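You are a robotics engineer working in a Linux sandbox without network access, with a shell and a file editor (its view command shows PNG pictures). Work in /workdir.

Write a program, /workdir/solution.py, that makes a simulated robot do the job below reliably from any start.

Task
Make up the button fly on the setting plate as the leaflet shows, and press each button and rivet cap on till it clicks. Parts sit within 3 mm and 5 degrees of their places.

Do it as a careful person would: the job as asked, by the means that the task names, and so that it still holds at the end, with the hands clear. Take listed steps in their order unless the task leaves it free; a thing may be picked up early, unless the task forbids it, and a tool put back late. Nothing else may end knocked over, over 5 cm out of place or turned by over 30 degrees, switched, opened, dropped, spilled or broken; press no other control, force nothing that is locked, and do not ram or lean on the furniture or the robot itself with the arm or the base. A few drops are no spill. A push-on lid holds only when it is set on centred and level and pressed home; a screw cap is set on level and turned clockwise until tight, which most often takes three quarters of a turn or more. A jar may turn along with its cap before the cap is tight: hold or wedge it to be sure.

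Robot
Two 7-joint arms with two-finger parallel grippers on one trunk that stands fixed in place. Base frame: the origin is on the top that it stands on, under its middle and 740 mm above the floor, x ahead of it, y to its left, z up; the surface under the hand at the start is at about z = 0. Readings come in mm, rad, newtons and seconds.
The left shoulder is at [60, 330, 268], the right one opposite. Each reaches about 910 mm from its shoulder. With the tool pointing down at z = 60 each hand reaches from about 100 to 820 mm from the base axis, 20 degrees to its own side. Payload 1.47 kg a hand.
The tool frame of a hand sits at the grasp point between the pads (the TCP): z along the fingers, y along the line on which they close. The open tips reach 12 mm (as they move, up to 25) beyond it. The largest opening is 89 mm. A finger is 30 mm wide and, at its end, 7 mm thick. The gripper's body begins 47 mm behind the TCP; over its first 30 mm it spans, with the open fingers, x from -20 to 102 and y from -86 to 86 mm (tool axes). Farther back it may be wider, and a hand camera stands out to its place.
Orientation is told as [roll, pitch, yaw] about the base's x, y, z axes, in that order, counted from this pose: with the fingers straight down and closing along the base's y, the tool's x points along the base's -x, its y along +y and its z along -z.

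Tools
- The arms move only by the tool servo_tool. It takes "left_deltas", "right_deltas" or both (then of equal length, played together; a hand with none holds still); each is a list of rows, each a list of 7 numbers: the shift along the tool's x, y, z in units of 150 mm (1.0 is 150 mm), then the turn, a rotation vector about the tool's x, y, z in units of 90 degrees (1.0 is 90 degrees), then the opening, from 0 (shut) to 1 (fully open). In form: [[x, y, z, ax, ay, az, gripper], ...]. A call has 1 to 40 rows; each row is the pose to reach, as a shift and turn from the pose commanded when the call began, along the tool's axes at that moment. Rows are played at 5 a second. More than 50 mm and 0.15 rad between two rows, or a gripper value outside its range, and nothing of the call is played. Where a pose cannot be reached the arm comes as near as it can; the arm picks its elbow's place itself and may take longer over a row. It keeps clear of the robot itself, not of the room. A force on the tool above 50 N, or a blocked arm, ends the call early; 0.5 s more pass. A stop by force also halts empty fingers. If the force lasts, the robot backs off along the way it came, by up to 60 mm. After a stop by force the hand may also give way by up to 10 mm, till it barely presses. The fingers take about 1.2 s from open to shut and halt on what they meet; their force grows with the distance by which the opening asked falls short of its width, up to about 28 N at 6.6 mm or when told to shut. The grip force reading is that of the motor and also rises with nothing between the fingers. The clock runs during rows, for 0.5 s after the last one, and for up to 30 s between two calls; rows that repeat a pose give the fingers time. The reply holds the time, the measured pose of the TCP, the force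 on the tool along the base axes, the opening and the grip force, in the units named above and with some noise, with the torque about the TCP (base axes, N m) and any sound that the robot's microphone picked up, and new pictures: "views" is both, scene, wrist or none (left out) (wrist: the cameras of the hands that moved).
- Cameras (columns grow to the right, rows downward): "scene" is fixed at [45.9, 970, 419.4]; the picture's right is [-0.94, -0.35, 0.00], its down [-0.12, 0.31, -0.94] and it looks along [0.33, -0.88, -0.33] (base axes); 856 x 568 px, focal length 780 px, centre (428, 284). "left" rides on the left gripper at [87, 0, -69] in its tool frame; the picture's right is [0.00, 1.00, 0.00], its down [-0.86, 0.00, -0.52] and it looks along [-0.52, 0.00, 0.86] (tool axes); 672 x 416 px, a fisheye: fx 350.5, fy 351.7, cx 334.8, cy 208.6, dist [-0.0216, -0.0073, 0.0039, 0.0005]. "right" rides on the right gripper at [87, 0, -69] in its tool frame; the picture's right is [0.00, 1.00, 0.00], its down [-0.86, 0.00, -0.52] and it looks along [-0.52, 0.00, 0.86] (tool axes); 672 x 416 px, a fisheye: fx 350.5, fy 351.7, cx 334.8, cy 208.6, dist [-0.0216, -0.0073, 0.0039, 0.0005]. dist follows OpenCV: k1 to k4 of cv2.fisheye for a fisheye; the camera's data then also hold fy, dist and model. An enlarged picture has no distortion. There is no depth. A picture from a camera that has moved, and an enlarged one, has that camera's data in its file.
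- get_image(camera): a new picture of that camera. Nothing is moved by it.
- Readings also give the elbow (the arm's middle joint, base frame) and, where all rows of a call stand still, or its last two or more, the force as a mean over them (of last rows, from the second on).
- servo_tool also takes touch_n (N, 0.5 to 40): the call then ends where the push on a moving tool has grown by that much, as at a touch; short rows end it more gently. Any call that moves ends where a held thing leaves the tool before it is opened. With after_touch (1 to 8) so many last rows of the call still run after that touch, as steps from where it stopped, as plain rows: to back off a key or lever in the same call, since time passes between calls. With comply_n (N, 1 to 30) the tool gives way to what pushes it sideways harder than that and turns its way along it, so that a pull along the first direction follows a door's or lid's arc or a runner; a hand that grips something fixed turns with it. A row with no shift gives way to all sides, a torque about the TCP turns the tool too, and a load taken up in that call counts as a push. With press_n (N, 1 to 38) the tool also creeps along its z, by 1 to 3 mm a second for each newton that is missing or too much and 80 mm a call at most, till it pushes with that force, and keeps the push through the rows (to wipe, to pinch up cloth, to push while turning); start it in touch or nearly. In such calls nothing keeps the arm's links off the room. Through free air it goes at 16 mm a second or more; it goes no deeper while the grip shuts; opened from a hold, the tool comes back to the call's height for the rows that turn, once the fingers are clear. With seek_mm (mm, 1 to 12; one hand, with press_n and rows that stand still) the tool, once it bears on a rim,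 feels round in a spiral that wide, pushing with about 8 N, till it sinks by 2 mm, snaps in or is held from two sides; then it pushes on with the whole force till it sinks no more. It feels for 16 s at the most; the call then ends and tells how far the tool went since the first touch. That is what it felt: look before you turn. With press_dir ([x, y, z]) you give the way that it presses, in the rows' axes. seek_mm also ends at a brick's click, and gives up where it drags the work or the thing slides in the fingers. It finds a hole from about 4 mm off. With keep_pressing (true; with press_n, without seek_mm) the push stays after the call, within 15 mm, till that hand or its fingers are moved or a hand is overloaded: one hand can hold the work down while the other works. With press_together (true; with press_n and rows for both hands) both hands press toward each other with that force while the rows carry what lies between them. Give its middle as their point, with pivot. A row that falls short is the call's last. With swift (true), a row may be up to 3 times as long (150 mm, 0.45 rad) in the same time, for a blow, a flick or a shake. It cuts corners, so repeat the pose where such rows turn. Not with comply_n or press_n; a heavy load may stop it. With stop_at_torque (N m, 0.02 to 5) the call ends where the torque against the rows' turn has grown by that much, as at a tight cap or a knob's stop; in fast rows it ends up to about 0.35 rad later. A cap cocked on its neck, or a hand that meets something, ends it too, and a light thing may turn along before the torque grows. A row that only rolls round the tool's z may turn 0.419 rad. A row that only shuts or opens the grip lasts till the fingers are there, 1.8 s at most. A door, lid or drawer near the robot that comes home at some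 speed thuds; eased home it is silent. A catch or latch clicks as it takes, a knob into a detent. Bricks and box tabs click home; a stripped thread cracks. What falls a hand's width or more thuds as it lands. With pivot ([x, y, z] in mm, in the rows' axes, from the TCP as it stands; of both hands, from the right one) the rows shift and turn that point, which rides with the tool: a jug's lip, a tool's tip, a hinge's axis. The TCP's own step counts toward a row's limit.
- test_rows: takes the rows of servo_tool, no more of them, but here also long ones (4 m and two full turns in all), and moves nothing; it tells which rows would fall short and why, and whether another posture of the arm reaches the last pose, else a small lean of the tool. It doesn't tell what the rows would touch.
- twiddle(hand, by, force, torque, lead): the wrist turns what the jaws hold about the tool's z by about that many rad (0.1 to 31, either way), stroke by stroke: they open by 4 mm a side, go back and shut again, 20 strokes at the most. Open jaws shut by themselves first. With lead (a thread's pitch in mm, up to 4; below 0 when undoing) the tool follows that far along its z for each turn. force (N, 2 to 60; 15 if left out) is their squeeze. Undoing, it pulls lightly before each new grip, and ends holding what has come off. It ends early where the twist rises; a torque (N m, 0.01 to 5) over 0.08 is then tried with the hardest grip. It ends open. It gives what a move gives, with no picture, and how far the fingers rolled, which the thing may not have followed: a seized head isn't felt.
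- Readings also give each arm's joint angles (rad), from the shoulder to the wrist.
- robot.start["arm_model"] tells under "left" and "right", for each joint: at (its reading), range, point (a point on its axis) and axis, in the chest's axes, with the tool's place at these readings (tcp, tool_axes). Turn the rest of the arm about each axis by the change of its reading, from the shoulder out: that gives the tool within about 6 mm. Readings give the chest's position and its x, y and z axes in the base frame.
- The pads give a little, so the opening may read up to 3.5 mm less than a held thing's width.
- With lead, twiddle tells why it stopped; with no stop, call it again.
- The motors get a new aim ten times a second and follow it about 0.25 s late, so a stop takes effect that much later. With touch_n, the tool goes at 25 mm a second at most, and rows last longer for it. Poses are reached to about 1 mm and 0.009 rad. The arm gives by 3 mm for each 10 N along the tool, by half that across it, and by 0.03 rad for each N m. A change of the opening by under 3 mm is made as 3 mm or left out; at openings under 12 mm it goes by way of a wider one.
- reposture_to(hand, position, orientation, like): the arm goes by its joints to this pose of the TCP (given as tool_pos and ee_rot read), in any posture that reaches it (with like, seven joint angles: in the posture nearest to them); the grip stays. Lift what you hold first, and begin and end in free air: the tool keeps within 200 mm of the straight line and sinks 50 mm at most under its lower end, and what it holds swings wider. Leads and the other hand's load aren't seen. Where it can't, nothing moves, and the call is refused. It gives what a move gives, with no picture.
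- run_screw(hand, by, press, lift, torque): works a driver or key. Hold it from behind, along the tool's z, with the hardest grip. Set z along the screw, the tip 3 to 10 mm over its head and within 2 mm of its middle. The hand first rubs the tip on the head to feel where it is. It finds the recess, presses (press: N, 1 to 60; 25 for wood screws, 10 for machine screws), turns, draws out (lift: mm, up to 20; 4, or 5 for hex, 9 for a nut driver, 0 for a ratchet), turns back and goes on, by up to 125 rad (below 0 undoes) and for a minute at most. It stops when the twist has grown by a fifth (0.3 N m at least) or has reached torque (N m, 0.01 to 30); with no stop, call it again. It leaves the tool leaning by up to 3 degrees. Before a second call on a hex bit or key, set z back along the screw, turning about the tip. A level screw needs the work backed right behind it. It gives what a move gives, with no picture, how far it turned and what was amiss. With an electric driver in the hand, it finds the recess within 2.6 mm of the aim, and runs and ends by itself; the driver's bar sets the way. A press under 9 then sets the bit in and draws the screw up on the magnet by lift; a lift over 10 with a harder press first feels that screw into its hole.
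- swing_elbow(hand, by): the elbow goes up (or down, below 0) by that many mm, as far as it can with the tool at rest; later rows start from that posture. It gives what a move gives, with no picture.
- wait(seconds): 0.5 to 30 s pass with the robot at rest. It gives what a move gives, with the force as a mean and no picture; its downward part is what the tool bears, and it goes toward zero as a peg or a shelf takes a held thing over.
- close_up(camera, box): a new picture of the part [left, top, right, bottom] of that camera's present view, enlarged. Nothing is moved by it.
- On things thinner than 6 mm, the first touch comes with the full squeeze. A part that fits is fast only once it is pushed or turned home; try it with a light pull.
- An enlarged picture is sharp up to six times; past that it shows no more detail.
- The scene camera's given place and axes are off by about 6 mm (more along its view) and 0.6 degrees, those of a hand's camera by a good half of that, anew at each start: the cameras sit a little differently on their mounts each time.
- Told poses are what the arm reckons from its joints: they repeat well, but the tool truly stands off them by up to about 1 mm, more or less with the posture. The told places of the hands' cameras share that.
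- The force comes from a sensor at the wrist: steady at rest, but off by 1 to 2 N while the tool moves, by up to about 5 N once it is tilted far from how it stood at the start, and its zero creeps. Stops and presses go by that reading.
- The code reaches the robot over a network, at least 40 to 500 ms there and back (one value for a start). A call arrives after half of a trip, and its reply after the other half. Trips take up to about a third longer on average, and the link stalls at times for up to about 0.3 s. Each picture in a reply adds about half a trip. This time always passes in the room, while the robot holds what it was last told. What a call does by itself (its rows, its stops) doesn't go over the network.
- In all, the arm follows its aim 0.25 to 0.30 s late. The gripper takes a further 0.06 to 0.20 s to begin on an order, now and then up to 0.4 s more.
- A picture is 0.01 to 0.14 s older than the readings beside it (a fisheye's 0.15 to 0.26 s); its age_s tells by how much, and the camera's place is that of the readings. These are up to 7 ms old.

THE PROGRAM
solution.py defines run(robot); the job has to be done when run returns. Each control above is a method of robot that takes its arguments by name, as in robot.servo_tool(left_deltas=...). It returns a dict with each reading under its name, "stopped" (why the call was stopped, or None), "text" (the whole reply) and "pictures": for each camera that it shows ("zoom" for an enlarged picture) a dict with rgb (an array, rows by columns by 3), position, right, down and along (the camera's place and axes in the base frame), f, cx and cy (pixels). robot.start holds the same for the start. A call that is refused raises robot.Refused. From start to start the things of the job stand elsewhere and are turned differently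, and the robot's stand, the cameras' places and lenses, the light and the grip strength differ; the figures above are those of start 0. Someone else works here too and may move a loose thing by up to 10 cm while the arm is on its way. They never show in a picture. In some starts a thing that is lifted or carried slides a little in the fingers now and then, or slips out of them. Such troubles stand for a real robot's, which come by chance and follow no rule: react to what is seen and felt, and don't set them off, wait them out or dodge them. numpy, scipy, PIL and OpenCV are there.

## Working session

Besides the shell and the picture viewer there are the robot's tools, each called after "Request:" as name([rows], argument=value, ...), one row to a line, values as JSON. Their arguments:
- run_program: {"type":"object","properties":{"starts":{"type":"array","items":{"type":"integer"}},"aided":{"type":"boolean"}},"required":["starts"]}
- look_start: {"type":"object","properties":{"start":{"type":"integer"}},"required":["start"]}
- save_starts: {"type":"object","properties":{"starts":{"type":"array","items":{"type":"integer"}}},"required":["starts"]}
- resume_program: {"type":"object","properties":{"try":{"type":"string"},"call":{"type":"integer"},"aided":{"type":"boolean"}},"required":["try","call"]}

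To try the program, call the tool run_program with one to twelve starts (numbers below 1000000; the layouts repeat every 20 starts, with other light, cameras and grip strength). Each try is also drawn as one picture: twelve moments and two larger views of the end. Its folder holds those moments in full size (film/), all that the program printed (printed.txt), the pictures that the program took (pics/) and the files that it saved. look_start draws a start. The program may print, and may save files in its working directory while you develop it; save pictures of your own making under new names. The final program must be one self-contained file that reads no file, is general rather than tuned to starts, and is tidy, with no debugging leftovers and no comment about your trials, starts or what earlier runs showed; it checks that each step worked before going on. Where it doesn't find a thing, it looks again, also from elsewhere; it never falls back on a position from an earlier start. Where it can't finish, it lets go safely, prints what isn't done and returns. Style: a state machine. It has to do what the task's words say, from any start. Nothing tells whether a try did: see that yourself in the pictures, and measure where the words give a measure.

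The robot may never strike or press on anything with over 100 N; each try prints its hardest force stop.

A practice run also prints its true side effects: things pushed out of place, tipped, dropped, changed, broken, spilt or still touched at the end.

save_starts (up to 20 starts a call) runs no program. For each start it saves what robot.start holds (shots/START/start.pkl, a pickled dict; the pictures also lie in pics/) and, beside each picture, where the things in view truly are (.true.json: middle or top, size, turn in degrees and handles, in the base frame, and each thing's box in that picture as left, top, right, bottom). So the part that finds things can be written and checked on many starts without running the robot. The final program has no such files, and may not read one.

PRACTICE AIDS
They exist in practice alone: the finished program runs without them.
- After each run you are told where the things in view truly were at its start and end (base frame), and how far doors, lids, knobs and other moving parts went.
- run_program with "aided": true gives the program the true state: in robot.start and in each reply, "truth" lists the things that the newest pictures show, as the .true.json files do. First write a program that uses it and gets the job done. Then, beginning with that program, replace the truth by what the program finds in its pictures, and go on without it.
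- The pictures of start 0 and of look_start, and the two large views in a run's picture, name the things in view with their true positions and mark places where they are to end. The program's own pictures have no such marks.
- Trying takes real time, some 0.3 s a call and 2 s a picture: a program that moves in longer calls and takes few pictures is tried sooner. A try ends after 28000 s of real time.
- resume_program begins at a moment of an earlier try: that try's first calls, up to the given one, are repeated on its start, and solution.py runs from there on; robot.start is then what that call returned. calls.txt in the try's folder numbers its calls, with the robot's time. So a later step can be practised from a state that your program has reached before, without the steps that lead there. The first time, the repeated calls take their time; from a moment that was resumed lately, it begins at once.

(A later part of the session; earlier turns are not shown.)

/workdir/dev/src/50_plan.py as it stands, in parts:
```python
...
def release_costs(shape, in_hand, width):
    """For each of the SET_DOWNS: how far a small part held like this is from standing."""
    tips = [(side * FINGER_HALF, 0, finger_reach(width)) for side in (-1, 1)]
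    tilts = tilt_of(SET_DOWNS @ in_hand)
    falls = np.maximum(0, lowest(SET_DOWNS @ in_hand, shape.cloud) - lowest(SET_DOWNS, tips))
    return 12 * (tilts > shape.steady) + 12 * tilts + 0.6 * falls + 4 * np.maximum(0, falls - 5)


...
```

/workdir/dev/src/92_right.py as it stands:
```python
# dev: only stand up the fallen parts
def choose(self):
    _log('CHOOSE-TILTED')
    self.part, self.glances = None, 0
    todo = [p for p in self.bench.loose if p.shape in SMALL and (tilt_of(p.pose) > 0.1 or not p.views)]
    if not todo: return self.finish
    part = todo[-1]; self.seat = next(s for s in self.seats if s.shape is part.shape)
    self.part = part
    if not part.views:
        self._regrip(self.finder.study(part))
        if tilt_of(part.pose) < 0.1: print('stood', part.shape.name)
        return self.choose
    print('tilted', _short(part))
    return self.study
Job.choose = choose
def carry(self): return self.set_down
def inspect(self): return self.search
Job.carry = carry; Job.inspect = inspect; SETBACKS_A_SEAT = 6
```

Request:
run_program(starts=[2,4,6,7,9,10,11,14,15,16,18,19], aided=true)

```text
start 2: the program ran to its end; ended at 432 s after 196 calls; force stops 0; side effects: none; picture: runs/008_start2/film.png
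truly, at the start (base frame, mm): button tack middle [195.0, -5.0, 15.0], turned -90.0 degrees; button tack middle [207.0, -40.0, 15.0], turned -90.0 degrees; button tack middle [326.0, -147.0, 15.0], turned 30.0 degrees; button tack middle [193.0, -190.0, 6.0], turned -36.0 degrees; button tack middle [225.0, -190.0, 6.0], turned -66.0 degrees; rivet post middle [391.0, 64.0, 16.0], turned 15.0 degrees; rivet post middle [326.0, 25.0, 16.0], turned -40.0 degrees; denim fly piece middle [349.0, 373.0, 25.0], turned -90.0 degrees; leather patch middle [410.0, -40.0, 23.0], turned 0.0 degrees; jeans button middle [260.0, 0.0, 14.0], turned -90.0 degrees; jeans button middle [171.0, 88.0, 14.0], turned -62.0 degrees; jeans button middle [324.0, -98.0, 14.0], turned 17.0 degrees; jeans button middle [451.0, -130.0, 14.0], turned 52.0 degrees; jeans button middle [138.0, -56.0, 5.0], turned 79.0 degrees; rivet cap middle [435.0, -183.0, 6.0], turned 180.0 degrees; rivet cap middle [361.0, -171.0, 13.0], turned 127.0 degrees
truly, at the end (base frame, mm): button tack middle [195.0, -5.0, 15.0], turned -90.0 degrees; button tack middle [207.0, -40.0, 15.0], turned -90.0 degrees; button tack middle [326.0, -147.0, 15.0], turned 30.0 degrees; button tack middle [193.0, -190.0, 6.0], turned -36.0 degrees; button tack middle [225.0, -190.0, 6.0], turned -66.0 degrees; rivet post middle [391.0, 64.0, 16.0], turned 14.0 degrees; rivet post middle [326.0, 25.0, 16.0], turned -40.0 degrees; denim fly piece middle [349.0, 373.0, 25.0], turned -90.0 degrees; leather patch middle [410.0, -40.0, 23.0], turned 0.0 degrees; jeans button middle [260.0, 0.0, 14.0], turned -90.0 degrees; jeans button middle [171.0, 88.0, 14.0], turned -62.0 degrees; jeans button middle [324.0, -98.0, 14.0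], turned 17.0 degrees; jeans button middle [451.0, -130.0, 14.0], turned 52.0 degrees; jeans button middle [399.0, -115.0, 14.0], turned 127.0 degrees; rivet cap middle [410.0, 135.0, 13.0], turned -65.0 degrees; rivet cap middle [361.0, -171.0, 13.0], turned 127.0 degrees
tilted rivet cap[ 435.42 -183.14    6.  ]/90
stood rivet cap
tilted button[138.81 -56.18   5.3 ]/180
tilted button[ 399.15 -113.55   19.58]/119
tilted button[395.25 206.13  14.3 ]/180
choose: the button is no longer where it was
tilted button[396.44 210.78  14.3 ]/180
tilted button[391.92 206.27  14.3 ]/180
Not fitted: 5 x tack, 2 x rivet post, 1 x denim, 1 x leather patch, 5 x button, 2 x rivet cap
clock 432 real 636 views 62

start 4: the program ran to its end; ended at 305 s after 152 calls; force stops 0; side effects: none; picture: runs/008_start4/film.png
truly, at the start (base frame, mm): button tack middle [245.0, -55.0, 15.0], turned -90.0 degrees; button tack middle [257.0, -90.0, 15.0], turned -90.0 degrees; button tack middle [414.0, -194.0, 15.0], turned 19.0 degrees; button tack middle [199.0, -278.0, 6.0], turned -12.0 degrees; button tack middle [270.0, -270.0, 6.0], turned -53.0 degrees; rivet post middle [421.0, 32.0, 16.0], turned 151.0 degrees; rivet post middle [431.0, 69.0, 16.0], turned 11.0 degrees; denim fly piece middle [400.0, 323.0, 25.0], turned -90.0 degrees; leather patch middle [460.0, -90.0, 23.0], turned 0.0 degrees; jeans button middle [310.0, -50.0, 14.0], turned -90.0 degrees; jeans button middle [215.0, 51.0, 14.0], turned -22.0 degrees; jeans button middle [476.0, -191.0, 14.0], turned 101.0 degrees; jeans button middle [352.0, -241.0, 5.0], turned 89.0 degrees; jeans button middle [326.0, -161.0, 14.0], turned -124.0 degrees; rivet cap middle [206.0, 17.0,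 6.0], turned 90.0 degrees; rivet cap middle [382.0, -134.0, 13.0], turned -158.0 degrees
truly, at the end (base frame, mm): button tack middle [245.0, -55.0, 15.0], turned -90.0 degrees; button tack middle [257.0, -90.0, 15.0], turned -90.0 degrees; button tack middle [414.0, -194.0, 15.0], turned 19.0 degrees; button tack middle [199.0, -278.0, 6.0], turned -12.0 degrees; button tack middle [270.0, -270.0, 6.0], turned -53.0 degrees; rivet post middle [421.0, 32.0, 16.0], turned 151.0 degrees; rivet post middle [431.0, 69.0, 16.0], turned 11.0 degrees; denim fly piece middle [400.0, 323.0, 25.0], turned -90.0 degrees; leather patch middle [460.0, -90.0, 23.0], turned 0.0 degrees; jeans button middle [310.0, -50.0, 14.0], turned -90.0 degrees; jeans button middle [215.0, 51.0, 14.0], turned -22.0 degrees; jeans button middle [476.0, -191.0, 14.0], turned 101.0 degrees; jeans button middle [352.0, -241.0, 5.0], turned 89.0 degrees; jeans button middle [326.0, -161.0, 14.0], turned -124.0 degrees; rivet cap middle [281.0, 31.0, 25.0], turned 73.0 degrees; rivet cap middle [382.0, -134.0, 13.0], turned -158.0 degrees
tilted rivet cap[206.68  16.81   6.01]/90
stood rivet cap
Not fitted: 5 x tack, 2 x rivet post, 1 x denim, 1 x leather patch, 5 x button, 2 x rivet cap
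clock 304 real 474 views 73

start 6: the program ran to its end; ended at 352 s after 201 calls; force stops 0; side effects: none; picture: runs/008_start6/film.png
truly, at the start (base frame, mm): button tack middle [195.0, -5.0, 15.0], turned -90.0 degrees; button tack middle [207.0, -40.0, 15.0], turned -90.0 degrees; button tack middle [269.0, -174.0, 15.0], turned 10.0 degrees; button tack middle [69.0, -154.0, 6.0], turned 130.0 degrees; button tack middle [123.0, -160.0, 6.0], turned 92.0 degrees; rivet post middle [458.0, 195.0, 16.0], turned 109.0 degrees; rivet post middle [474.0, 13.0, 3.0], turned -103.0 degrees; denim fly piece middle [349.0, 373.0, 25.0], turned -90.0 degrees; leather patch middle [410.0, -40.0, 23.0], turned 0.0 degrees; jeans button middle [260.0, 0.0, 14.0], turned -90.0 degrees; jeans button middle [353.0, -68.0, 14.0], turned 52.0 degrees; jeans button middle [372.0, -111.0, 14.0], turned -98.0 degrees; jeans button middle [424.0, -129.0, 14.0], turned 79.0 degrees; jeans button middle [452.0, -87.0, 14.0], turned -135.0 degrees; rivet cap middle [152.0, -68.0, 4.0], turned -105.0 degrees; rivet cap middle [385.0, -183.0, 6.0], turned -180.0 degrees
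truly, at the end (base frame, mm): button tack middle [195.0, -5.0, 15.0], turned -90.0 degrees; button tack middle [207.0, -40.0, 15.0], turned -90.0 degrees; button tack middle [289.0, -60.0, 15.0], turned 35.0 degrees; button tack middle [69.0, -154.0, 6.0], turned 130.0 degrees; button tack middle [123.0, -160.0, 6.0], turned 92.0 degrees; rivet post middle [458.0, 195.0, 16.0], turned 110.0 degrees; rivet post middle [322.0, -10.0, 16.0], turned -107.0 degrees; denim fly piece middle [349.0, 373.0, 25.0], turned -90.0 degrees; leather patch middle [410.0, -40.0, 23.0], turned 0.0 degrees; jeans button middle [260.0, 0.0, 14.0], turned -90.0 degrees; jeans button middle [353.0, -68.0, 14.0], turned 52.0 degrees; jeans button middle [372.0, -111.0, 14.0], turned -98.0 degrees; jeans button middle [424.0, -129.0, 14.0], turned 79.0 degrees; jeans button middle [452.0, -87.0, 14.0], turned -135.0 degrees; rivet cap middle [152.0, -68.0, 4.0], turned -105.0 degrees; rivet cap middle [411.0, 66.0, 13.0], turned 176.0 degrees
tilted tack[ 267.56 -173.97    5.19]/172
stood tack
tilted rivet cap[ 384.78 -183.96    6.04]/88
stood rivet cap
tilted rivet post[473.4   12.34   2.87]/110
pick: the fingers met something beside the rivet post
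tilted rivet post[473.66  12.61   3.  ]/113
choose: the rivet post is no longer where it was
tilted rivet post[345.21   1.8   11.86]/110
stood rivet post
Not fitted: 5 x tack, 2 x rivet post, 1 x denim, 1 x leather patch, 5 x button, 2 x rivet cap
clock 352 real 569 views 73

start 7: the program ran to its end; ended at 208 s after 135 calls; force stops 0; side effects: none; picture: runs/008_start7/film.png
truly, at the start (base frame, mm): button tack middle [195.0, -5.0, 15.0], turned -90.0 degrees; button tack middle [207.0, -40.0, 15.0], turned -90.0 degrees; button tack middle [147.0, -5.0, 3.0], turned 22.0 degrees; button tack middle [109.0, -90.0, 6.0], turned 95.0 degrees; button tack middle [187.0, -194.0, 6.0], turned 134.0 degrees; rivet post middle [423.0, 193.0, 16.0], turned 45.0 degrees; rivet post middle [377.0, 61.0, 16.0], turned -154.0 degrees; denim fly piece middle [349.0, 373.0, 25.0], turned -90.0 degrees; leather patch middle [410.0, -40.0, 23.0], turned 0.0 degrees; jeans button middle [260.0, 0.0, 14.0], turned -90.0 degrees; jeans button middle [438.0, -96.0, 14.0], turned 119.0 degrees; jeans button middle [304.0, -86.0, 14.0], turned 7.0 degrees; jeans button middle [357.0, -179.0, 14.0], turned 96.0 degrees; jeans button middle [378.0, -87.0, 14.0], turned 110.0 degrees; rivet cap middle [385.0, -148.0, 13.0], turned -13.0 degrees; rivet cap middle [151.0, 63.0, 4.0], turned 27.0 degrees
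truly, at the end (base frame, mm): button tack middle [195.0, -5.0, 15.0], turned -90.0 degrees; button tack middle [207.0, -40.0, 15.0], turned -90.0 degrees; button tack middle [414.0, 128.0, 15.0], turned -117.0 degrees; button tack middle [109.0, -90.0, 6.0], turned 95.0 degrees; button tack middle [187.0, -194.0, 6.0], turned 134.0 degrees; rivet post middle [423.0, 193.0, 16.0], turned 45.0 degrees; rivet post middle [377.0, 61.0, 16.0], turned -154.0 degrees; denim fly piece middle [349.0, 373.0, 25.0], turned -90.0 degrees; leather patch middle [410.0, -40.0, 23.0], turned 0.0 degrees; jeans button middle [260.0, 0.0, 14.0], turned -90.0 degrees; jeans button middle [438.0, -96.0, 14.0], turned 119.0 degrees; jeans button middle [304.0, -86.0, 14.0], turned 7.0 degrees; jeans button middle [357.0, -179.0, 14.0], turned 96.0 degrees; jeans button middle [378.0, -87.0, 14.0], turned 110.0 degrees; rivet cap middle [385.0, -148.0, 13.0], turned -13.0 degrees; rivet cap middle [330.0, -1.0, 13.0], turned -23.0 degrees
tilted tack[146.49  -5.51   3.16]/118
stood tack
tilted rivet cap[150.32  63.48   4.44]/10
stood rivet cap
Not fitted: 5 x tack, 2 x rivet post, 1 x denim, 1 x leather patch, 5 x button, 2 x rivet cap
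clock 208 real 363 views 55

start 9: the program ran to its end; ended at 212 s after 149 calls; force stops 0; side effects: none; picture: runs/008_start9/film.png
truly, at the start (base frame, mm): button tack middle [245.0, -55.0, 15.0], turned -90.0 degrees; button tack middle [257.0, -90.0, 15.0], turned -90.0 degrees; button tack middle [469.0, -197.0, 15.0], turned -6.0 degrees; button tack middle [281.0, -265.0, 6.0], turned 58.0 degrees; button tack middle [174.0, -182.0, 6.0], turned -147.0 degrees; rivet post middle [521.0, 217.0, 7.0], turned -114.0 degrees; rivet post middle [472.0, 0.0, 16.0], turned 42.0 degrees; denim fly piece middle [400.0, 323.0, 25.0], turned -90.0 degrees; leather patch middle [460.0, -90.0, 23.0], turned 0.0 degrees; jeans button middle [310.0, -50.0, 14.0], turned -90.0 degrees; jeans button middle [370.0, -165.0, 14.0], turned -151.0 degrees; jeans button middle [376.0, -225.0, 14.0], turned -52.0 degrees; jeans button middle [199.0, -79.0, 7.0], turned 48.0 degrees; jeans button middle [302.0, -148.0, 14.0], turned -119.0 degrees; rivet cap middle [349.0, -26.0, 13.0], turned -168.0 degrees; rivet cap middle [479.0, -142.0, 13.0], turned 28.0 degrees
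truly, at the end (base frame, mm): button tack middle [245.0, -55.0, 15.0], turned -90.0 degrees; button tack middle [257.0, -90.0, 15.0], turned -90.0 degrees; button tack middle [469.0, -197.0, 15.0], turned -6.0 degrees; button tack middle [281.0, -265.0, 6.0], turned 58.0 degrees; button tack middle [174.0, -182.0, 6.0], turned -147.0 degrees; rivet post middle [521.0, 217.0, 7.0], turned -114.0 degrees; rivet post middle [472.0, 0.0, 16.0], turned 42.0 degrees; denim fly piece middle [400.0, 323.0, 25.0], turned -90.0 degrees; leather patch middle [460.0, -90.0, 23.0], turned 0.0 degrees; jeans button middle [310.0, -50.0, 14.0], turned -90.0 degrees; jeans button middle [370.0, -165.0, 14.0], turned -151.0 degrees; jeans button middle [376.0, -225.0, 14.0], turned -52.0 degrees; jeans button middle [282.0, 27.0, 26.0], turned 59.0 degrees; jeans button middle [302.0, -148.0, 14.0], turned -119.0 degrees; rivet cap middle [349.0, -26.0, 13.0], turned -168.0 degrees; rivet cap middle [479.0, -142.0, 13.0], turned 28.0 degrees
search: reposture_to was refused: it found no way there; nothing moved
tilted button[199.25 -78.56   7.01]/52
stood button
Not fitted: 5 x tack, 2 x rivet post, 1 x denim, 1 x leather patch, 5 x button, 2 x rivet cap
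clock 212 real 410 views 71

start 10: the program ran to its end; ended at 189 s after 110 calls; force stops 0; side effects: none; picture: runs/008_start10/film.png
truly, at the start (base frame, mm): button tack middle [245.0, -55.0, 15.0], turned -90.0 degrees; button tack middle [257.0, -90.0, 15.0], turned -90.0 degrees; button tack middle [414.0, -132.0, 15.0], turned 133.0 degrees; button tack middle [216.0, -201.0, 15.0], turned 66.0 degrees; button tack middle [143.0, -133.0, 6.0], turned -10.0 degrees; rivet post middle [445.0, 36.0, 16.0], turned 74.0 degrees; rivet post middle [469.0, -5.0, 16.0], turned -26.0 degrees; denim fly piece middle [400.0, 323.0, 25.0], turned -90.0 degrees; leather patch middle [460.0, -90.0, 23.0], turned 0.0 degrees; jeans button middle [310.0, -50.0, 14.0], turned -90.0 degrees; jeans button middle [349.0, -39.0, 14.0], turned -175.0 degrees; jeans button middle [411.0, -245.0, 5.0], turned 174.0 degrees; jeans button middle [457.0, -142.0, 14.0], turned -68.0 degrees; jeans button middle [186.0, -106.0, 5.0], turned 75.0 degrees; rivet cap middle [425.0, -189.0, 13.0], turned 38.0 degrees; rivet cap middle [325.0, -220.0, 13.0], turned 148.0 degrees
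truly, at the end (base frame, mm): button tack middle [245.0, -55.0, 15.0], turned -90.0 degrees; button tack middle [257.0, -90.0, 15.0], turned -90.0 degrees; button tack middle [414.0, -132.0, 15.0], turned 133.0 degrees; button tack middle [216.0, -201.0, 15.0], turned 66.0 degrees; button tack middle [143.0, -133.0, 6.0], turned -10.0 degrees; rivet post middle [445.0, 36.0, 16.0], turned 74.0 degrees; rivet post middle [469.0, -5.0, 16.0], turned -25.0 degrees; denim fly piece middle [400.0, 323.0, 25.0], turned -90.0 degrees; leather patch middle [460.0, -90.0, 23.0], turned 0.0 degrees; jeans button middle [310.0, -50.0, 14.0], turned -90.0 degrees; jeans button middle [349.0, -39.0, 14.0], turned -175.0 degrees; jeans button middle [411.0, -245.0, 5.0], turned 174.0 degrees; jeans button middle [457.0, -142.0, 14.0], turned -68.0 degrees; jeans button middle [350.0, -109.0, 14.0], turned 64.0 degrees; rivet cap middle [425.0, -189.0, 13.0], turned 38.0 degrees; rivet cap middle [325.0, -220.0, 13.0], turned 148.0 degrees
search: reposture_to was refused: it found no way there; nothing moved
tilted button[ 186.2  -105.01    5.3 ]/180
stood button
Not fitted: 5 x tack, 2 x rivet post, 1 x denim, 1 x leather patch, 5 x button, 2 x rivet cap
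clock 188 real 336 views 45

start 11: the program ran to its end; ended at 266 s after 163 calls; force stops 0; side effects: none; picture: runs/008_start11/film.png
truly, at the start (base frame, mm): button tack middle [245.0, -55.0, 15.0], turned -90.0 degrees; button tack middle [257.0, -90.0, 15.0], turned -90.0 degrees; button tack middle [333.0, -135.0, 15.0], turned -32.0 degrees; button tack middle [270.0, -312.0, 6.0], turned -154.0 degrees; button tack middle [273.0, -345.0, 6.0], turned 67.0 degrees; rivet post middle [419.0, 204.0, 16.0], turned -62.0 degrees; rivet post middle [450.0, 111.0, 16.0], turned -28.0 degrees; denim fly piece middle [399.0, 323.0, 25.0], turned -90.0 degrees; leather patch middle [460.0, -90.0, 23.0], turned 0.0 degrees; jeans button middle [310.0, -50.0, 14.0], turned -90.0 degrees; jeans button middle [433.0, -170.0, 14.0], turned 150.0 degrees; jeans button middle [491.0, -214.0, 14.0], turned 45.0 degrees; jeans button middle [395.0, -212.0, 14.0], turned 106.0 degrees; jeans button middle [517.0, -130.0, 7.0], turned 132.0 degrees; rivet cap middle [519.0, -170.0, 6.0], turned -87.0 degrees; rivet cap middle [437.0, -242.0, 4.0], turned 85.0 degrees
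truly, at the end (base frame, mm): button tack middle [245.0, -55.0, 15.0], turned -90.0 degrees; button tack middle [257.0, -90.0, 15.0], turned -90.0 degrees; button tack middle [333.0, -135.0, 15.0], turned -32.0 degrees; button tack middle [270.0, -312.0, 6.0], turned -154.0 degrees; button tack middle [273.0, -345.0, 6.0], turned 67.0 degrees; rivet post middle [419.0, 204.0, 16.0], turned -62.0 degrees; rivet post middle [450.0, 111.0, 16.0], turned -28.0 degrees; denim fly piece middle [399.0, 323.0, 25.0], turned -90.0 degrees; leather patch middle [460.0, -90.0, 23.0], turned 0.0 degrees; jeans button middle [310.0, -50.0, 14.0], turned -90.0 degrees; jeans button middle [433.0, -170.0, 14.0], turned 150.0 degrees; jeans button middle [380.0, -68.0, 14.0], turned 60.0 degrees; jeans button middle [395.0, -212.0, 14.0], turned 106.0 degrees; jeans button middle [458.0, 12.0, 14.0], turned -169.0 degrees; rivet cap middle [277.0, 33.0, 25.0], turned 132.0 degrees; rivet cap middle [437.0, -242.0, 4.0], turned 85.0 degrees
search: reposture_to was refused: it found no way there; nothing moved
tilted button[ 490.9  -214.08   15.04]/10
stood button
tilted rivet cap[ 517.57 -170.14    6.01]/90
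stood rivet cap
tilted button[ 517.36 -129.77    6.9 ]/56
stood button
Not fitted: 5 x tack, 2 x rivet post, 1 x denim, 1 x leather patch, 5 x button, 2 x rivet cap
clock 266 real 453 views 60

start 14: the program ran to its end; ended at 272 s after 181 calls; force stops 0; side effects: none; picture: runs/008_start14/film.png
truly, at the start (base frame, mm): button tack middle [195.0, -55.0, 15.0], turned -90.0 degrees; button tack middle [207.0, -90.0, 15.0], turned -90.0 degrees; button tack middle [175.0, 100.0, 15.0], turned 146.0 degrees; button tack middle [211.0, -238.0, 6.0], turned 29.0 degrees; button tack middle [169.0, -181.0, 15.0], turned 115.0 degrees; rivet post middle [389.0, -2.0, 16.0], turned 25.0 degrees; rivet post middle [410.0, 84.0, 16.0], turned -16.0 degrees; denim fly piece middle [350.0, 323.0, 25.0], turned -90.0 degrees; leather patch middle [410.0, -90.0, 23.0], turned 0.0 degrees; jeans button middle [260.0, -50.0, 14.0], turned -90.0 degrees; jeans button middle [383.0, -238.0, 6.0], turned -52.0 degrees; jeans button middle [153.0, -42.0, 7.0], turned 72.0 degrees; jeans button middle [267.0, -129.0, 14.0], turned -54.0 degrees; jeans button middle [246.0, -242.0, 5.0], turned -177.0 degrees; rivet cap middle [333.0, -224.0, 13.0], turned 147.0 degrees; rivet cap middle [352.0, -180.0, 13.0], turned 158.0 degrees
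truly, at the end (base frame, mm): button tack middle [195.0, -55.0, 15.0], turned -90.0 degrees; button tack middle [207.0, -90.0, 15.0], turned -90.0 degrees; button tack middle [175.0, 100.0, 15.0], turned 146.0 degrees; button tack middle [211.0, -238.0, 6.0], turned 29.0 degrees; button tack middle [169.0, -181.0, 15.0], turned 115.0 degrees; rivet post middle [389.0, -2.0, 16.0], turned 25.0 degrees; rivet post middle [410.0, 84.0, 16.0], turned -16.0 degrees; denim fly piece middle [350.0, 323.0, 25.0], turned -90.0 degrees; leather patch middle [410.0, -90.0, 23.0], turned 0.0 degrees; jeans button middle [271.0, -51.0, 14.0], turned -90.0 degrees; jeans button middle [432.0, 148.0, 14.0], turned -38.0 degrees; jeans button middle [330.0, -90.0, 14.0], turned 101.0 degrees; jeans button middle [267.0, -129.0, 14.0], turned -54.0 degrees; jeans button middle [246.0, -242.0, 5.0], turned -177.0 degrees; rivet cap middle [333.0, -224.0, 13.0], turned 147.0 degrees; rivet cap middle [352.0, -180.0, 13.0], turned 158.0 degrees
search: reposture_to was refused: it found no way there; nothing moved
tilted button[153.56 -42.54   6.96]/54
stood button
tilted button[261.22 -50.24  15.  ]/9
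stood button
tilted button[ 382.79 -239.18    6.23]/13
stood button
Not fitted: 5 x tack, 2 x rivet post, 1 x denim, 1 x leather patch, 5 x button, 2 x rivet cap
clock 272 real 474 views 76

start 15: the program ran to its end; ended at 234 s after 134 calls; force stops 0; side effects: none; picture: runs/008_start15/film.png
truly, at the start (base frame, mm): button tack middle [245.0, -55.0, 15.0], turned -90.0 degrees; button tack middle [257.0, -90.0, 15.0], turned -90.0 degrees; button tack middle [224.0, 27.0, 15.0], turned -111.0 degrees; button tack middle [278.0, -238.0, 8.0], turned -25.0 degrees; button tack middle [104.0, -178.0, 6.0], turned 13.0 degrees; rivet post middle [474.0, 37.0, 16.0], turned -13.0 degrees; rivet post middle [481.0, 162.0, 16.0], turned -175.0 degrees; denim fly piece middle [399.0, 323.0, 25.0], turned -90.0 degrees; leather patch middle [460.0, -90.0, 23.0], turned 0.0 degrees; jeans button middle [310.0, -50.0, 14.0], turned -90.0 degrees; jeans button middle [216.0, -104.0, 14.0], turned -76.0 degrees; jeans button middle [502.0, -135.0, 14.0], turned -51.0 degrees; jeans button middle [400.0, -197.0, 14.0], turned 94.0 degrees; jeans button middle [315.0, -238.0, 6.0], turned -141.0 degrees; rivet cap middle [422.0, -129.0, 13.0], turned -52.0 degrees; rivet cap middle [357.0, -215.0, 13.0], turned -161.0 degrees
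truly, at the end (base frame, mm): button tack middle [245.0, -55.0, 15.0], turned -90.0 degrees; button tack middle [257.0, -90.0, 15.0], turned -90.0 degrees; button tack middle [224.0, 27.0, 15.0], turned -111.0 degrees; button tack middle [361.0, -111.0, 15.0], turned 1.0 degrees; button tack middle [104.0, -178.0, 6.0], turned 13.0 degrees; rivet post middle [474.0, 37.0, 16.0], turned -13.0 degrees; rivet post middle [481.0, 162.0, 16.0], turned -175.0 degrees; denim fly piece middle [399.0, 323.0, 25.0], turned -90.0 degrees; leather patch middle [460.0, -90.0, 23.0], turned 0.0 degrees; jeans button middle [310.0, -50.0, 14.0], turned -90.0 degrees; jeans button middle [380.0, -51.0, 14.0], turned -46.0 degrees; jeans button middle [502.0, -135.0, 14.0], turned -51.0 degrees; jeans button middle [400.0, -197.0, 14.0], turned 94.0 degrees; jeans button middle [441.0, 89.0, 14.0], turned -154.0 degrees; rivet cap middle [422.0, -129.0, 13.0], turned -52.0 degrees; rivet cap middle [357.0, -215.0, 13.0], turned -161.0 degrees
search: reposture_to was refused: it found no way there; nothing moved
tilted tack[ 278.39 -237.69    8.43]/38
stood tack
tilted button[ 216.11 -104.15   14.82]/7
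stood button
tilted button[ 315.41 -237.56    6.26]/14
stood button
Not fitted: 5 x tack, 2 x rivet post, 1 x denim, 1 x leather patch, 5 x button, 2 x rivet cap
clock 234 real 399 views 48

start 16: the program ran to its end; ended at 225 s after 131 calls; force stops 0; side effects: none; picture: runs/008_start16/film.png
truly, at the start (base frame, mm): button tack middle [245.0, -55.0, 15.0], turned -90.0 degrees; button tack middle [257.0, -90.0, 15.0], turned -90.0 degrees; button tack middle [353.0, -67.0, 15.0], turned -98.0 degrees; button tack middle [290.0, -272.0, 6.0], turned 83.0 degrees; button tack middle [178.0, -328.0, 6.0], turned 50.0 degrees; rivet post middle [411.0, -90.0, 16.0], turned 96.0 degrees; rivet post middle [509.0, -37.0, 16.0], turned 29.0 degrees; denim fly piece middle [399.0, 323.0, 25.0], turned -90.0 degrees; leather patch middle [460.0, -90.0, 23.0], turned 0.0 degrees; jeans button middle [310.0, -50.0, 14.0], turned -90.0 degrees; jeans button middle [368.0, -186.0, 14.0], turned -70.0 degrees; jeans button middle [359.0, -132.0, 14.0], turned 171.0 degrees; jeans button middle [488.0, -129.0, 14.0], turned -61.0 degrees; jeans button middle [472.0, -183.0, 14.0], turned 7.0 degrees; rivet cap middle [398.0, -234.0, 6.0], turned 0.0 degrees; rivet cap middle [423.0, -154.0, 13.0], turned -132.0 degrees
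truly, at the end (base frame, mm): button tack middle [245.0, -55.0, 15.0], turned -90.0 degrees; button tack middle [257.0, -90.0, 15.0], turned -90.0 degrees; button tack middle [353.0, -67.0, 15.0], turned -98.0 degrees; button tack middle [290.0, -272.0, 6.0], turned 83.0 degrees; button tack middle [178.0, -328.0, 6.0], turned 50.0 degrees; rivet post middle [411.0, -90.0, 16.0], turned 96.0 degrees; rivet post middle [509.0, -37.0, 16.0], turned 29.0 degrees; denim fly piece middle [399.0, 323.0, 25.0], turned -90.0 degrees; leather patch middle [460.0, -90.0, 23.0], turned 0.0 degrees; jeans button middle [310.0, -50.0, 14.0], turned -90.0 degrees; jeans button middle [368.0, -186.0, 14.0], turned -70.0 degrees; jeans button middle [359.0, -132.0, 14.0], turned 171.0 degrees; jeans button middle [488.0, -129.0, 14.0], turned -61.0 degrees; jeans button middle [472.0, -183.0, 14.0], turned 7.0 degrees; rivet cap middle [397.0, -235.0, 6.0], turned 0.0 degrees; rivet cap middle [423.0, -154.0, 13.0], turned -132.0 degrees
tilted rivet cap[ 399.16 -233.55    6.  ]/89
pick: the fingers met something beside the rivet cap
tilted rivet cap[ 397.83 -233.67    6.  ]/88
pick: the fingers met something beside the rivet cap
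tilted rivet cap[ 398.17 -233.2     6.  ]/90
set_down: no free way for the left arm
set_down: no free way for the left arm
set_down: no free way for the left arm
set_down: no free way for the left arm
Not fitted: 5 x tack, 2 x rivet post, 1 x denim, 1 x leather patch, 5 x button, 2 x rivet cap
clock 225 real 408 views 51

start 18: the program ran to its end; ended at 236 s after 136 calls; force stops 0; side effects: none; picture: runs/008_start18/film.png
truly, at the start (base frame, mm): button tack middle [245.0, -55.0, 15.0], turned -90.0 degrees; button tack middle [257.0, -90.0, 15.0], turned -90.0 degrees; button tack middle [413.0, -189.0, 15.0], turned 170.0 degrees; button tack middle [219.0, -141.0, 15.0], turned -19.0 degrees; button tack middle [193.0, -298.0, 6.0], turned -119.0 degrees; rivet post middle [443.0, 197.0, 16.0], turned -2.0 degrees; rivet post middle [458.0, 102.0, 16.0], turned -44.0 degrees; denim fly piece middle [400.0, 323.0, 25.0], turned -90.0 degrees; leather patch middle [460.0, -90.0, 23.0], turned 0.0 degrees; jeans button middle [310.0, -50.0, 14.0], turned -90.0 degrees; jeans button middle [355.0, -58.0, 14.0], turned 73.0 degrees; jeans button middle [297.0, -241.0, 5.0], turned 128.0 degrees; jeans button middle [198.0, -73.0, 5.0], turned 88.0 degrees; jeans button middle [260.0, -131.0, 14.0], turned 104.0 degrees; rivet cap middle [494.0, -161.0, 13.0], turned -121.0 degrees; rivet cap middle [514.0, -115.0, 6.0], turned 91.0 degrees
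truly, at the end (base frame, mm): button tack middle [245.0, -55.0, 15.0], turned -90.0 degrees; button tack middle [257.0, -90.0, 15.0], turned -90.0 degrees; button tack middle [413.0, -189.0, 15.0], turned 171.0 degrees; button tack middle [219.0, -141.0, 15.0], turned -18.0 degrees; button tack middle [193.0, -298.0, 6.0], turned -119.0 degrees; rivet post middle [443.0, 197.0, 16.0], turned -2.0 degrees; rivet post middle [478.0, 113.0, 16.0], turned -45.0 degrees; denim fly piece middle [400.0, 323.0, 25.0], turned -90.0 degrees; leather patch middle [460.0, -90.0, 23.0], turned 0.0 degrees; jeans button middle [310.0, -50.0, 14.0], turned -90.0 degrees; jeans button middle [355.0, -58.0, 14.0], turned 73.0 degrees; jeans button middle [297.0, -241.0, 5.0], turned 128.0 degrees; jeans button middle [198.0, -73.0, 5.0], turned 88.0 degrees; jeans button middle [260.0, -131.0, 14.0], turned 104.0 degrees; rivet cap middle [494.0, -161.0, 13.0], turned -121.0 degrees; rivet cap middle [378.0, -129.0, 13.0], turned 109.0 degrees
search: reposture_to was refused: it found no way there; nothing moved
tilted rivet cap[ 513.2  -115.84    6.  ]/90
stood rivet cap
tilted rivet post[456.74 101.05  16.51]/6
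stood rivet post
Not fitted: 5 x tack, 2 x rivet post, 1 x denim, 1 x leather patch, 5 x button, 2 x rivet cap
clock 236 real 410 views 53

start 19: the program ran to its end; ended at 213 s after 122 calls; force stops 0; side effects: none; picture: runs/008_start19/film.png
truly, at the start (base frame, mm): button tack middle [195.0, -5.0, 15.0], turned -90.0 degrees; button tack middle [207.0, -40.0, 15.0], turned -90.0 degrees; button tack middle [148.0, -65.0, 6.0], turned -26.0 degrees; button tack middle [66.0, -102.0, 6.0], turned -69.0 degrees; button tack middle [134.0, -132.0, 6.0], turned -75.0 degrees; rivet post middle [451.0, 177.0, 16.0], turned 4.0 degrees; rivet post middle [326.0, 19.0, 16.0], turned 119.0 degrees; denim fly piece middle [349.0, 373.0, 25.0], turned -90.0 degrees; leather patch middle [410.0, -40.0, 23.0], turned 0.0 degrees; jeans button middle [260.0, 0.0, 14.0], turned -90.0 degrees; jeans button middle [396.0, -191.0, 7.0], turned 10.0 degrees; jeans button middle [435.0, -135.0, 14.0], turned 136.0 degrees; jeans button middle [545.0, -114.0, 5.0], turned 69.0 degrees; jeans button middle [379.0, -85.0, 14.0], turned 167.0 degrees; rivet cap middle [325.0, -140.0, 13.0], turned 85.0 degrees; rivet cap middle [272.0, -158.0, 13.0], turned -9.0 degrees
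truly, at the end (base frame, mm): button tack middle [195.0, -5.0, 15.0], turned -90.0 degrees; button tack middle [207.0, -40.0, 15.0], turned -90.0 degrees; button tack middle [148.0, -65.0, 6.0], turned -26.0 degrees; button tack middle [66.0, -102.0, 6.0], turned -69.0 degrees; button tack middle [134.0, -132.0, 6.0], turned -75.0 degrees; rivet post middle [451.0, 177.0, 16.0], turned 4.0 degrees; rivet post middle [326.0, 19.0, 16.0], turned 119.0 degrees; denim fly piece middle [349.0, 373.0, 25.0], turned -90.0 degrees; leather patch middle [410.0, -40.0, 23.0], turned 0.0 degrees; jeans button middle [260.0, 0.0, 14.0], turned -90.0 degrees; jeans button middle [311.0, -81.0, 14.0], turned -34.0 degrees; jeans button middle [435.0, -135.0, 14.0], turned 136.0 degrees; jeans button middle [545.0, -114.0, 5.0], turned 69.0 degrees; jeans button middle [379.0, -85.0, 14.0], turned 167.0 degrees; rivet cap middle [325.0, -140.0, 13.0], turned 85.0 degrees; rivet cap middle [272.0, -158.0, 13.0], turned -9.0 degrees
tilted button[ 396.   -192.18    6.91]/55
stood button
Not fitted: 5 x tack, 2 x rivet post, 1 x denim, 1 x leather patch, 5 x button, 2 x rivet cap
clock 213 real 389 views 57
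```

```bash
cd /workdir
cd runs; grep -h -B3 "SETBACK search" 008_start{9,10,11,14}/log.txt | cut -c1-200;  for s in 9 10 11 14 15 18; do grep -B400 "SETBACK search" 008_start$s/log.txt | grep repost | tail -2 | cut -c1-200; done
```

```text
 126.3      identify [[ 338.2  -230.03    7.  ] [v49] steel] -> tack[ 338.76 -224.8     7.56]/72 s=0.38 e=-4 (2.4s)
 126.3      identify [[ 329.85 -232.44    5.  ] [v49] steel] -> tack[ 318.66 -228.87   16.93]/70 s=0.47 e=-3 (3.0s)
 126.3      _scan [left .] -> [v45 [[0.4294203623823502 tack[ 214.63 -225.9     6.56]/6] [0.4747279635692767 tack[ 259.8 -225.3   15.5]/85] [0.4645714485714018 tack[ 486.85 -226.47   15.7 ]/83] [0.416
 126.3   SETBACK search reposture_to was refused: it found no way there; nothing moved
--
 132.0         #80 wait left [251.64  97.84 222.54] rot [0.0, 0.314, -1.569] F [-0.6, -0.1, -0.4] w 0.0 
 132.0      _new_spots [v39 .] -> [[455.18 292.27  14.  ] [455.32 252.79  14.  ] [432.65 246.79  14.  ] [434.67 233.97  14.  ] [456.36 238.98  14.  ] [281.03  55.31  26.  ] [279.21  36.36  26.  ] [280
 132.0      _scan [left .] -> [v39 []] (2.7s)
 132.0   SETBACK search reposture_to was refused: it found no way there; nothing moved
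--
 135.2      identify [[ 268.85 -312.71    5.  ] [v45] steel] -> tack[ 269.03 -312.26    6.  ]/0 s=0.89 e=27 (0.6s)
 135.2      _scan [left .] -> [v44 []] (4.3s)
 139.3         #94 repost left [359.15 153.27 219.74] rot [0.0, 0.019, 1.197] F [-0.3, -0.1, -0.1] w 0.0  q [ 0.52 -0.41 -0.    2.47  0.02  1.08 -1.43] dq 0.00
 139.3   SETBACK search reposture_to was refused: it found no way there; nothing moved
--
 132.8      identify [[345.3  213.58  25.  ] [v48] steel] -> tack[350.68 216.79  27.54]/81 s=0.40 e=-2 (0.3s)
 132.8      identify [[223.8  450.22   5.  ] [v49] steel] -> tack[237.71 442.33  12.99]/111 s=0.46 e=2 (4.2s)
 132.8      _scan [left .] -> [v44 [[0.4219442298106514 tack[657.11 295.23   5.97]/170] [0.548637999718193 tack[670.   296.18   4.61]/105] [0.5593043795193978 tack[692.39 321.96   5.64]/94] [0.4807701
 132.8   SETBACK search reposture_to was refused: it found no way there; nothing moved
 125.2         #91 repost left [ 200.17 -258.47  206.74] rot [0.002, 0.316, 1.833] F [0.0, 0.3, 0.4] w 0.0  q [ 1.31  0.26  0.03  1.88 -0.03  0.68  0.05] dq 0.03
 126.3   SETBACK search reposture_to was refused: it found no way there; nothing moved
 130.7         #79 repost left [251.54  98.04 222.54] rot [0.002, 0.313, -1.567] F [-0.9, 0.2, -0.4] w 0.0  q [ 1.01 -0.35  0.    2.39 -0.17  1.38  2.64] dq 0.00
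 132.0   SETBACK search reposture_to was refused: it found no way there; nothing moved
 139.3         #94 repost left [359.15 153.27 219.74] rot [0.0, 0.019, 1.197] F [-0.3, -0.1, -0.1] w 0.0  q [ 0.52 -0.41 -0.    2.47  0.02  1.08 -1.43] dq 0.00
 139.3   SETBACK search reposture_to was refused: it found no way there; nothing moved
 131.8         #92 repost left [482.54 323.07 208.64] rot [0.0, 0.316, -1.309] F [-0.6, -0.2, 0.1] w 0.0  q [ 0.23 -0.04 -0.07  2.15 -0.31  1.19  2.14] dq 0.07
 132.8   SETBACK search reposture_to was refused: it found no way there; nothing moved
 114.0         #75 repost left [ 187.86 -268.92  210.44] rot [-0.002, 0.313, 2.353] F [-0.1, -0.7, 0.2] w 0.0  q [ 1.38  0.32  0.03  1.77 -0.27  0.82  0.78] dq 0.03
 115.2   SETBACK search reposture_to was refused: it found no way there; nothing moved
 149.0         #90 repost left [ 181.2  -224.24  209.44] rot [0.0, 0.311, 1.833] F [0.4, -0.4, 0.3] w 0.0  q [ 1.36  0.14  0.    2.03 -0.02  0.66  0.07] dq 0.01
 150.2   SETBACK search reposture_to was refused: it found no way there; nothing moved
```

```bash
cd /workdir/runs; sed -n '/CHOOSE-TILTED/,$p' 008_start16/log.txt | grep -v "_new_spots\|wait\|refit\|_scan" | cut -c1-250 | head -70
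```

```text
 122.2 CHOOSE-TILTED
 122.2 STUDY real 258
 126.0         #82 repost left [ 415.63 -241.54  118.24] rot [0.0, -0.21, -0.262] F [0.1, -0.2, 0.3] w 0.0  q [ 1.06  0.7  -0.01  1.41 -0.18  0.89 -2.24] dq 0.01
 127.2      identify [[ 399.16 -233.55    6.  ] [v37 v42] copper [ 0.02 -1.    0.01]] -> rivet cap[ 398.54 -232.74    5.99]/90 s=0.85 e=37 (7.2s)
 127.2      _best_grip [[rivet cap[ 398.54 -232.74    5.99]/90]] -> grip(left rivet cap[ 398.54 -232.74    5.99]/90 direct=False w=12 cost=22.6 lean=5 inhand=[-14.98   0.    21.95] z[ 0.996 -0.     0.087]) (3.5s)
 127.2 APPROACH real 273
 134.0         #85 repost left [353.93 -39.64 242.84] rot [-0.007, -0.002, 0.84] F [0.1, -0.3, 0.2] w 0.0  q [ 0.9  -0.    0.    2.   -0.    1.13 -1.4 ] dq 0.01
 135.8         #86 repost left [ 398.93 -237.94   76.74] rot [0.0, 0.087, 1.587] F [0.6, -0.4, -0.1] w 0.0  q [ 1.02  0.76 -0.01  1.4   0.06  0.9  -0.57] dq 0.01
 137.3         #87 servo_ left [ 398.43 -238.04   76.74] rot [-0.002, 0.089, 1.585] F [0.0, -0.1, 0.3] w 20.0 
 137.3      identify [[ 398.54 -232.74    5.99] [v42 v43] copper [ 0.02 -1.    0.  ]] -> rivet cap[ 397.89 -233.22    6.  ]/90 s=0.87 e=46 (8.2s)
 137.3      _best_grip [[rivet cap[ 397.89 -233.22    6.  ]/90]] -> grip(left rivet cap[ 397.89 -233.22    6.  ]/90 direct=False w=12 cost=21.7 lean=5 inhand=[-13.5    0.    22.34] z[ 1. -0. -0.]) (2.6s)
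 137.3 PICK real 291
 137.3           aim [ 396.04 -243.19   28.28] [-0.087, 0.002, 1.58]
 143.8         #89 servo_ left [ 395.33 -243.04   36.34] rot [-0.087, 0.005, 1.583] F [-0.1, 0.2, 0.8] w 20.0 stopped in row 14 (left hand): the force on the tool changed by as much as was asked; the commanded pose now l
 143.8   SETBACK pick the fingers met something beside the rivet cap
 143.8 RECOVER real 297
 148.0         #92 servo_ left [ 395.23 -242.94   76.44] rot [-0.087, 0.007, 1.581] F [0.1, -0.1, 0.2] w 20.0 
 148.0 SEARCH real 307
 150.6         #93 repost left [354.53 -39.64 242.14] rot [-0.005, 0.0, 0.569] F [0.1, -0.2, 0.0] w 20.0  q [ 0.87 -0.    0.02  2.    0.    1.13 -1.68] dq 0.03
 152.8         #94 repost left [ 390.13 -230.74  241.24] rot [0.003, -0.089, -0.789] F [0.0, -0.1, 0.1] w 20.0  q [ 1.01  0.58  0.06  1.23 -0.06  1.25 -2.86] dq 0.06
 153.9      identify [[ 397.11 -233.82    5.  ] [v45] copper] -> rivet cap[ 397.83 -233.67    6.  ]/88 s=0.79 e=23 (3.1s)
 153.9 CHOOSE-TILTED
 153.9 STUDY real 317
 159.3         #98 repost left [353.53 -41.24 242.04] rot [-0.001, 0.0, 0.131] F [0.0, -0.1, 0.2] w 20.0  q [ 0.94  0.   -0.04  2.    0.    1.14 -2.11] dq 0.04
 161.8         #99 repost left [ 420.93 -224.84  133.44] rot [0.003, -0.351, 0.523] F [0.0, -0.1, 0.0] w 20.0  q [ 1.1   0.79  0.02  1.2  -0.39  1.21 -1.36] dq 0.02
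 163.0      identify [[ 397.83 -233.67    6.  ] [v45 v46] copper [ 0.02 -1.    0.04]] -> rivet cap[ 398.51 -232.9     5.98]/89 s=0.86 e=35 (2.4s)
 163.0      _best_grip [[rivet cap[ 398.51 -232.9     5.98]/89]] -> grip(left rivet cap[ 398.51 -232.9     5.98]/89 direct=False w=12 cost=25.1 lean=16 inhand=[-14.85   0.    21.18] z[0.966 0.    0.259]) (0.7s)
 163.0 APPROACH real 327
 167.6         #102 repost left [354.13 -39.04 243.24] rot [-0.004, 0.004, 1.485] F [-0.3, -0.1, 0.0] w 20.0  q [ 0.92 -0.   -0.02  2.    0.    1.14 -0.76] dq 0.02
 169.2         #103 repost left [ 398.93 -224.14   79.04] rot [0.003, 0.272, 1.59] F [0.0, 0.3, 0.4] w 20.0  q [ 1.01  0.63 -0.02  1.68  0.28  0.62 -0.77] dq 0.03
 170.3         #104 servo_ left [ 398.93 -224.24   78.84] rot [0.002, 0.274, 1.588] F [0.0, 0.0, 0.4] w 20.0 
 170.3      identify [[ 398.51 -232.9     5.98] [v45 v47] copper [ 0.02 -1.    0.01]] -> rivet cap[ 398.26 -233.49    5.97]/89 s=0.84 e=41 (2.3s)
 170.3      _best_grip [[rivet cap[ 398.26 -233.49    5.97]/89]] -> grip(left rivet cap[ 398.26 -233.49    5.97]/89 direct=False w=12 cost=24.6 lean=16 inhand=[-14.85  -0.    21.18] z[0.966 0.    0.259]) (0.9s)
 170.3 PICK real 337
 170.3           aim [ 398.33 -238.51   30.35] [0.0, 0.276, 1.585]
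 176.5         #106 servo_ left [ 398.03 -236.64   37.24] rot [0.002, 0.274, 1.588] F [0.3, -0.4, 0.4] w 20.0 stopped in row 14 (left hand): the force on the tool changed by as much as was asked; the commanded pose now l
 176.5   SETBACK pick the fingers met something beside the rivet cap
 176.5 RECOVER real 342
 181.5         #109 servo_ left [ 397.73 -236.94   77.44] rot [0.002, 0.274, 1.588] F [0.3, -0.1, 0.2] w 20.0 
 181.5 SEARCH real 352
 183.1         #110 repost left [ 398.73 -223.14  228.04] rot [0.002, 0.209, 1.831] F [0.1, 0.1, -0.3] w 20.0  q [ 0.98  0.47  0.02  1.48  0.07  1.   -0.34] dq 0.02
 184.3      identify [[ 398.87 -232.37    5.  ] [v49] copper] -> rivet cap[ 398.17 -233.2     6.  ]/90 s=0.79 e=24 (3.4s)
 184.3 CHOOSE-TILTED
 184.3 STUDY real 362
 189.6         #114 repost left [ 414.93 -241.54  118.24] rot [0.002, -0.213, -0.258] F [0.0, 0.1, 0.3] w 20.0  q [ 1.07  0.69 -0.01  1.42 -0.18  0.89 -2.24] dq 0.01
 190.7      identify [[ 398.17 -233.2     6.  ] [v49 v50] copper [ 0.02 -1.    0.01]] -> rivet cap[ 398.88 -232.99    5.98]/90 s=0.85 e=37 (3.5s)
 190.7      _best_grip [[rivet cap[ 398.88 -232.99    5.98]/90]] -> grip(left rivet cap[ 398.88 -232.99    5.98]/90 direct=False w=12 cost=27.8 lean=5 inhand=[-15.     0.    22.34] z[1. 0. 0.]) (0.8s)
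 190.7 APPROACH real 371
 197.6         #117 repost left [ 392.73 -244.54   73.94] rot [-0.085, 0.004, 1.585] F [-0.1, -0.1, 0.0] w 20.0  q [ 1.05  0.8   0.03  1.33 -0.11  0.96 -0.43] dq 0.03
 198.8         #118 servo_ left [ 392.83 -244.44   74.14] rot [-0.085, 0.004, 1.583] F [-0.2, 0.0, 0.0] w 20.0 
 198.8      identify [[ 398.88 -232.99    5.98] [v50 v51] copper [ 0.01 -1.    0.  ]] -> rivet cap[ 397.77 -233.58    6.  ]/90 s=0.85 e=45 (2.3s)
 198.8      _best_grip [[rivet cap[ 397.77 -233.58    6.  ]/90]] -> grip(left rivet cap[ 397.77 -233.58    6.  ]/90 direct=False w=12 cost=26.9 lean=5 inhand=[-15.     0.    22.34] z[ 1. -0. -0.]) (0.6s)
 198.8 PICK real 381
 198.8           aim [ 395.94 -245.04   28.28] [-0.087, 0.002, 1.581]
 205.6         #120 servo_ left [ 396.03 -245.14   28.04] rot [-0.085, 0.004, 1.583] F [-0.2, 0.0, 0.1] w 20.0 
 207.0         #121 servo_ left [ 396.03 -245.04   28.04] rot [-0.085, 0.004, 1.583] F [-0.1, -0.1, 0.2] w 12.0 
 209.1         #122 servo_ left [ 395.93 -245.24   78.34] rot [-0.085, 0.004, 1.583] F [-0.1, -0.2, 0.0] w 12.0 
 209.1 SET_DOWN real 389
 209.1   SETBACK set_down no free way for the left arm
 209.1 RECOVER real 390
 211.9 SET_DOWN real 393
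 211.9   SETBACK set_down no free way for the left arm
 211.9 RECOVER real 393
 214.8 SET_DOWN real 396
 214.8   SETBACK set_down no free way for the left arm
 214.8 RECOVER real 397
 217.6 SET_DOWN real 400
 217.6   SETBACK set_down no free way for the left arm
 217.6 FINISH real 401
 217.6           aim [ 395.97 -245.12   25.05] [-0.086, 0.003, 1.582]
```

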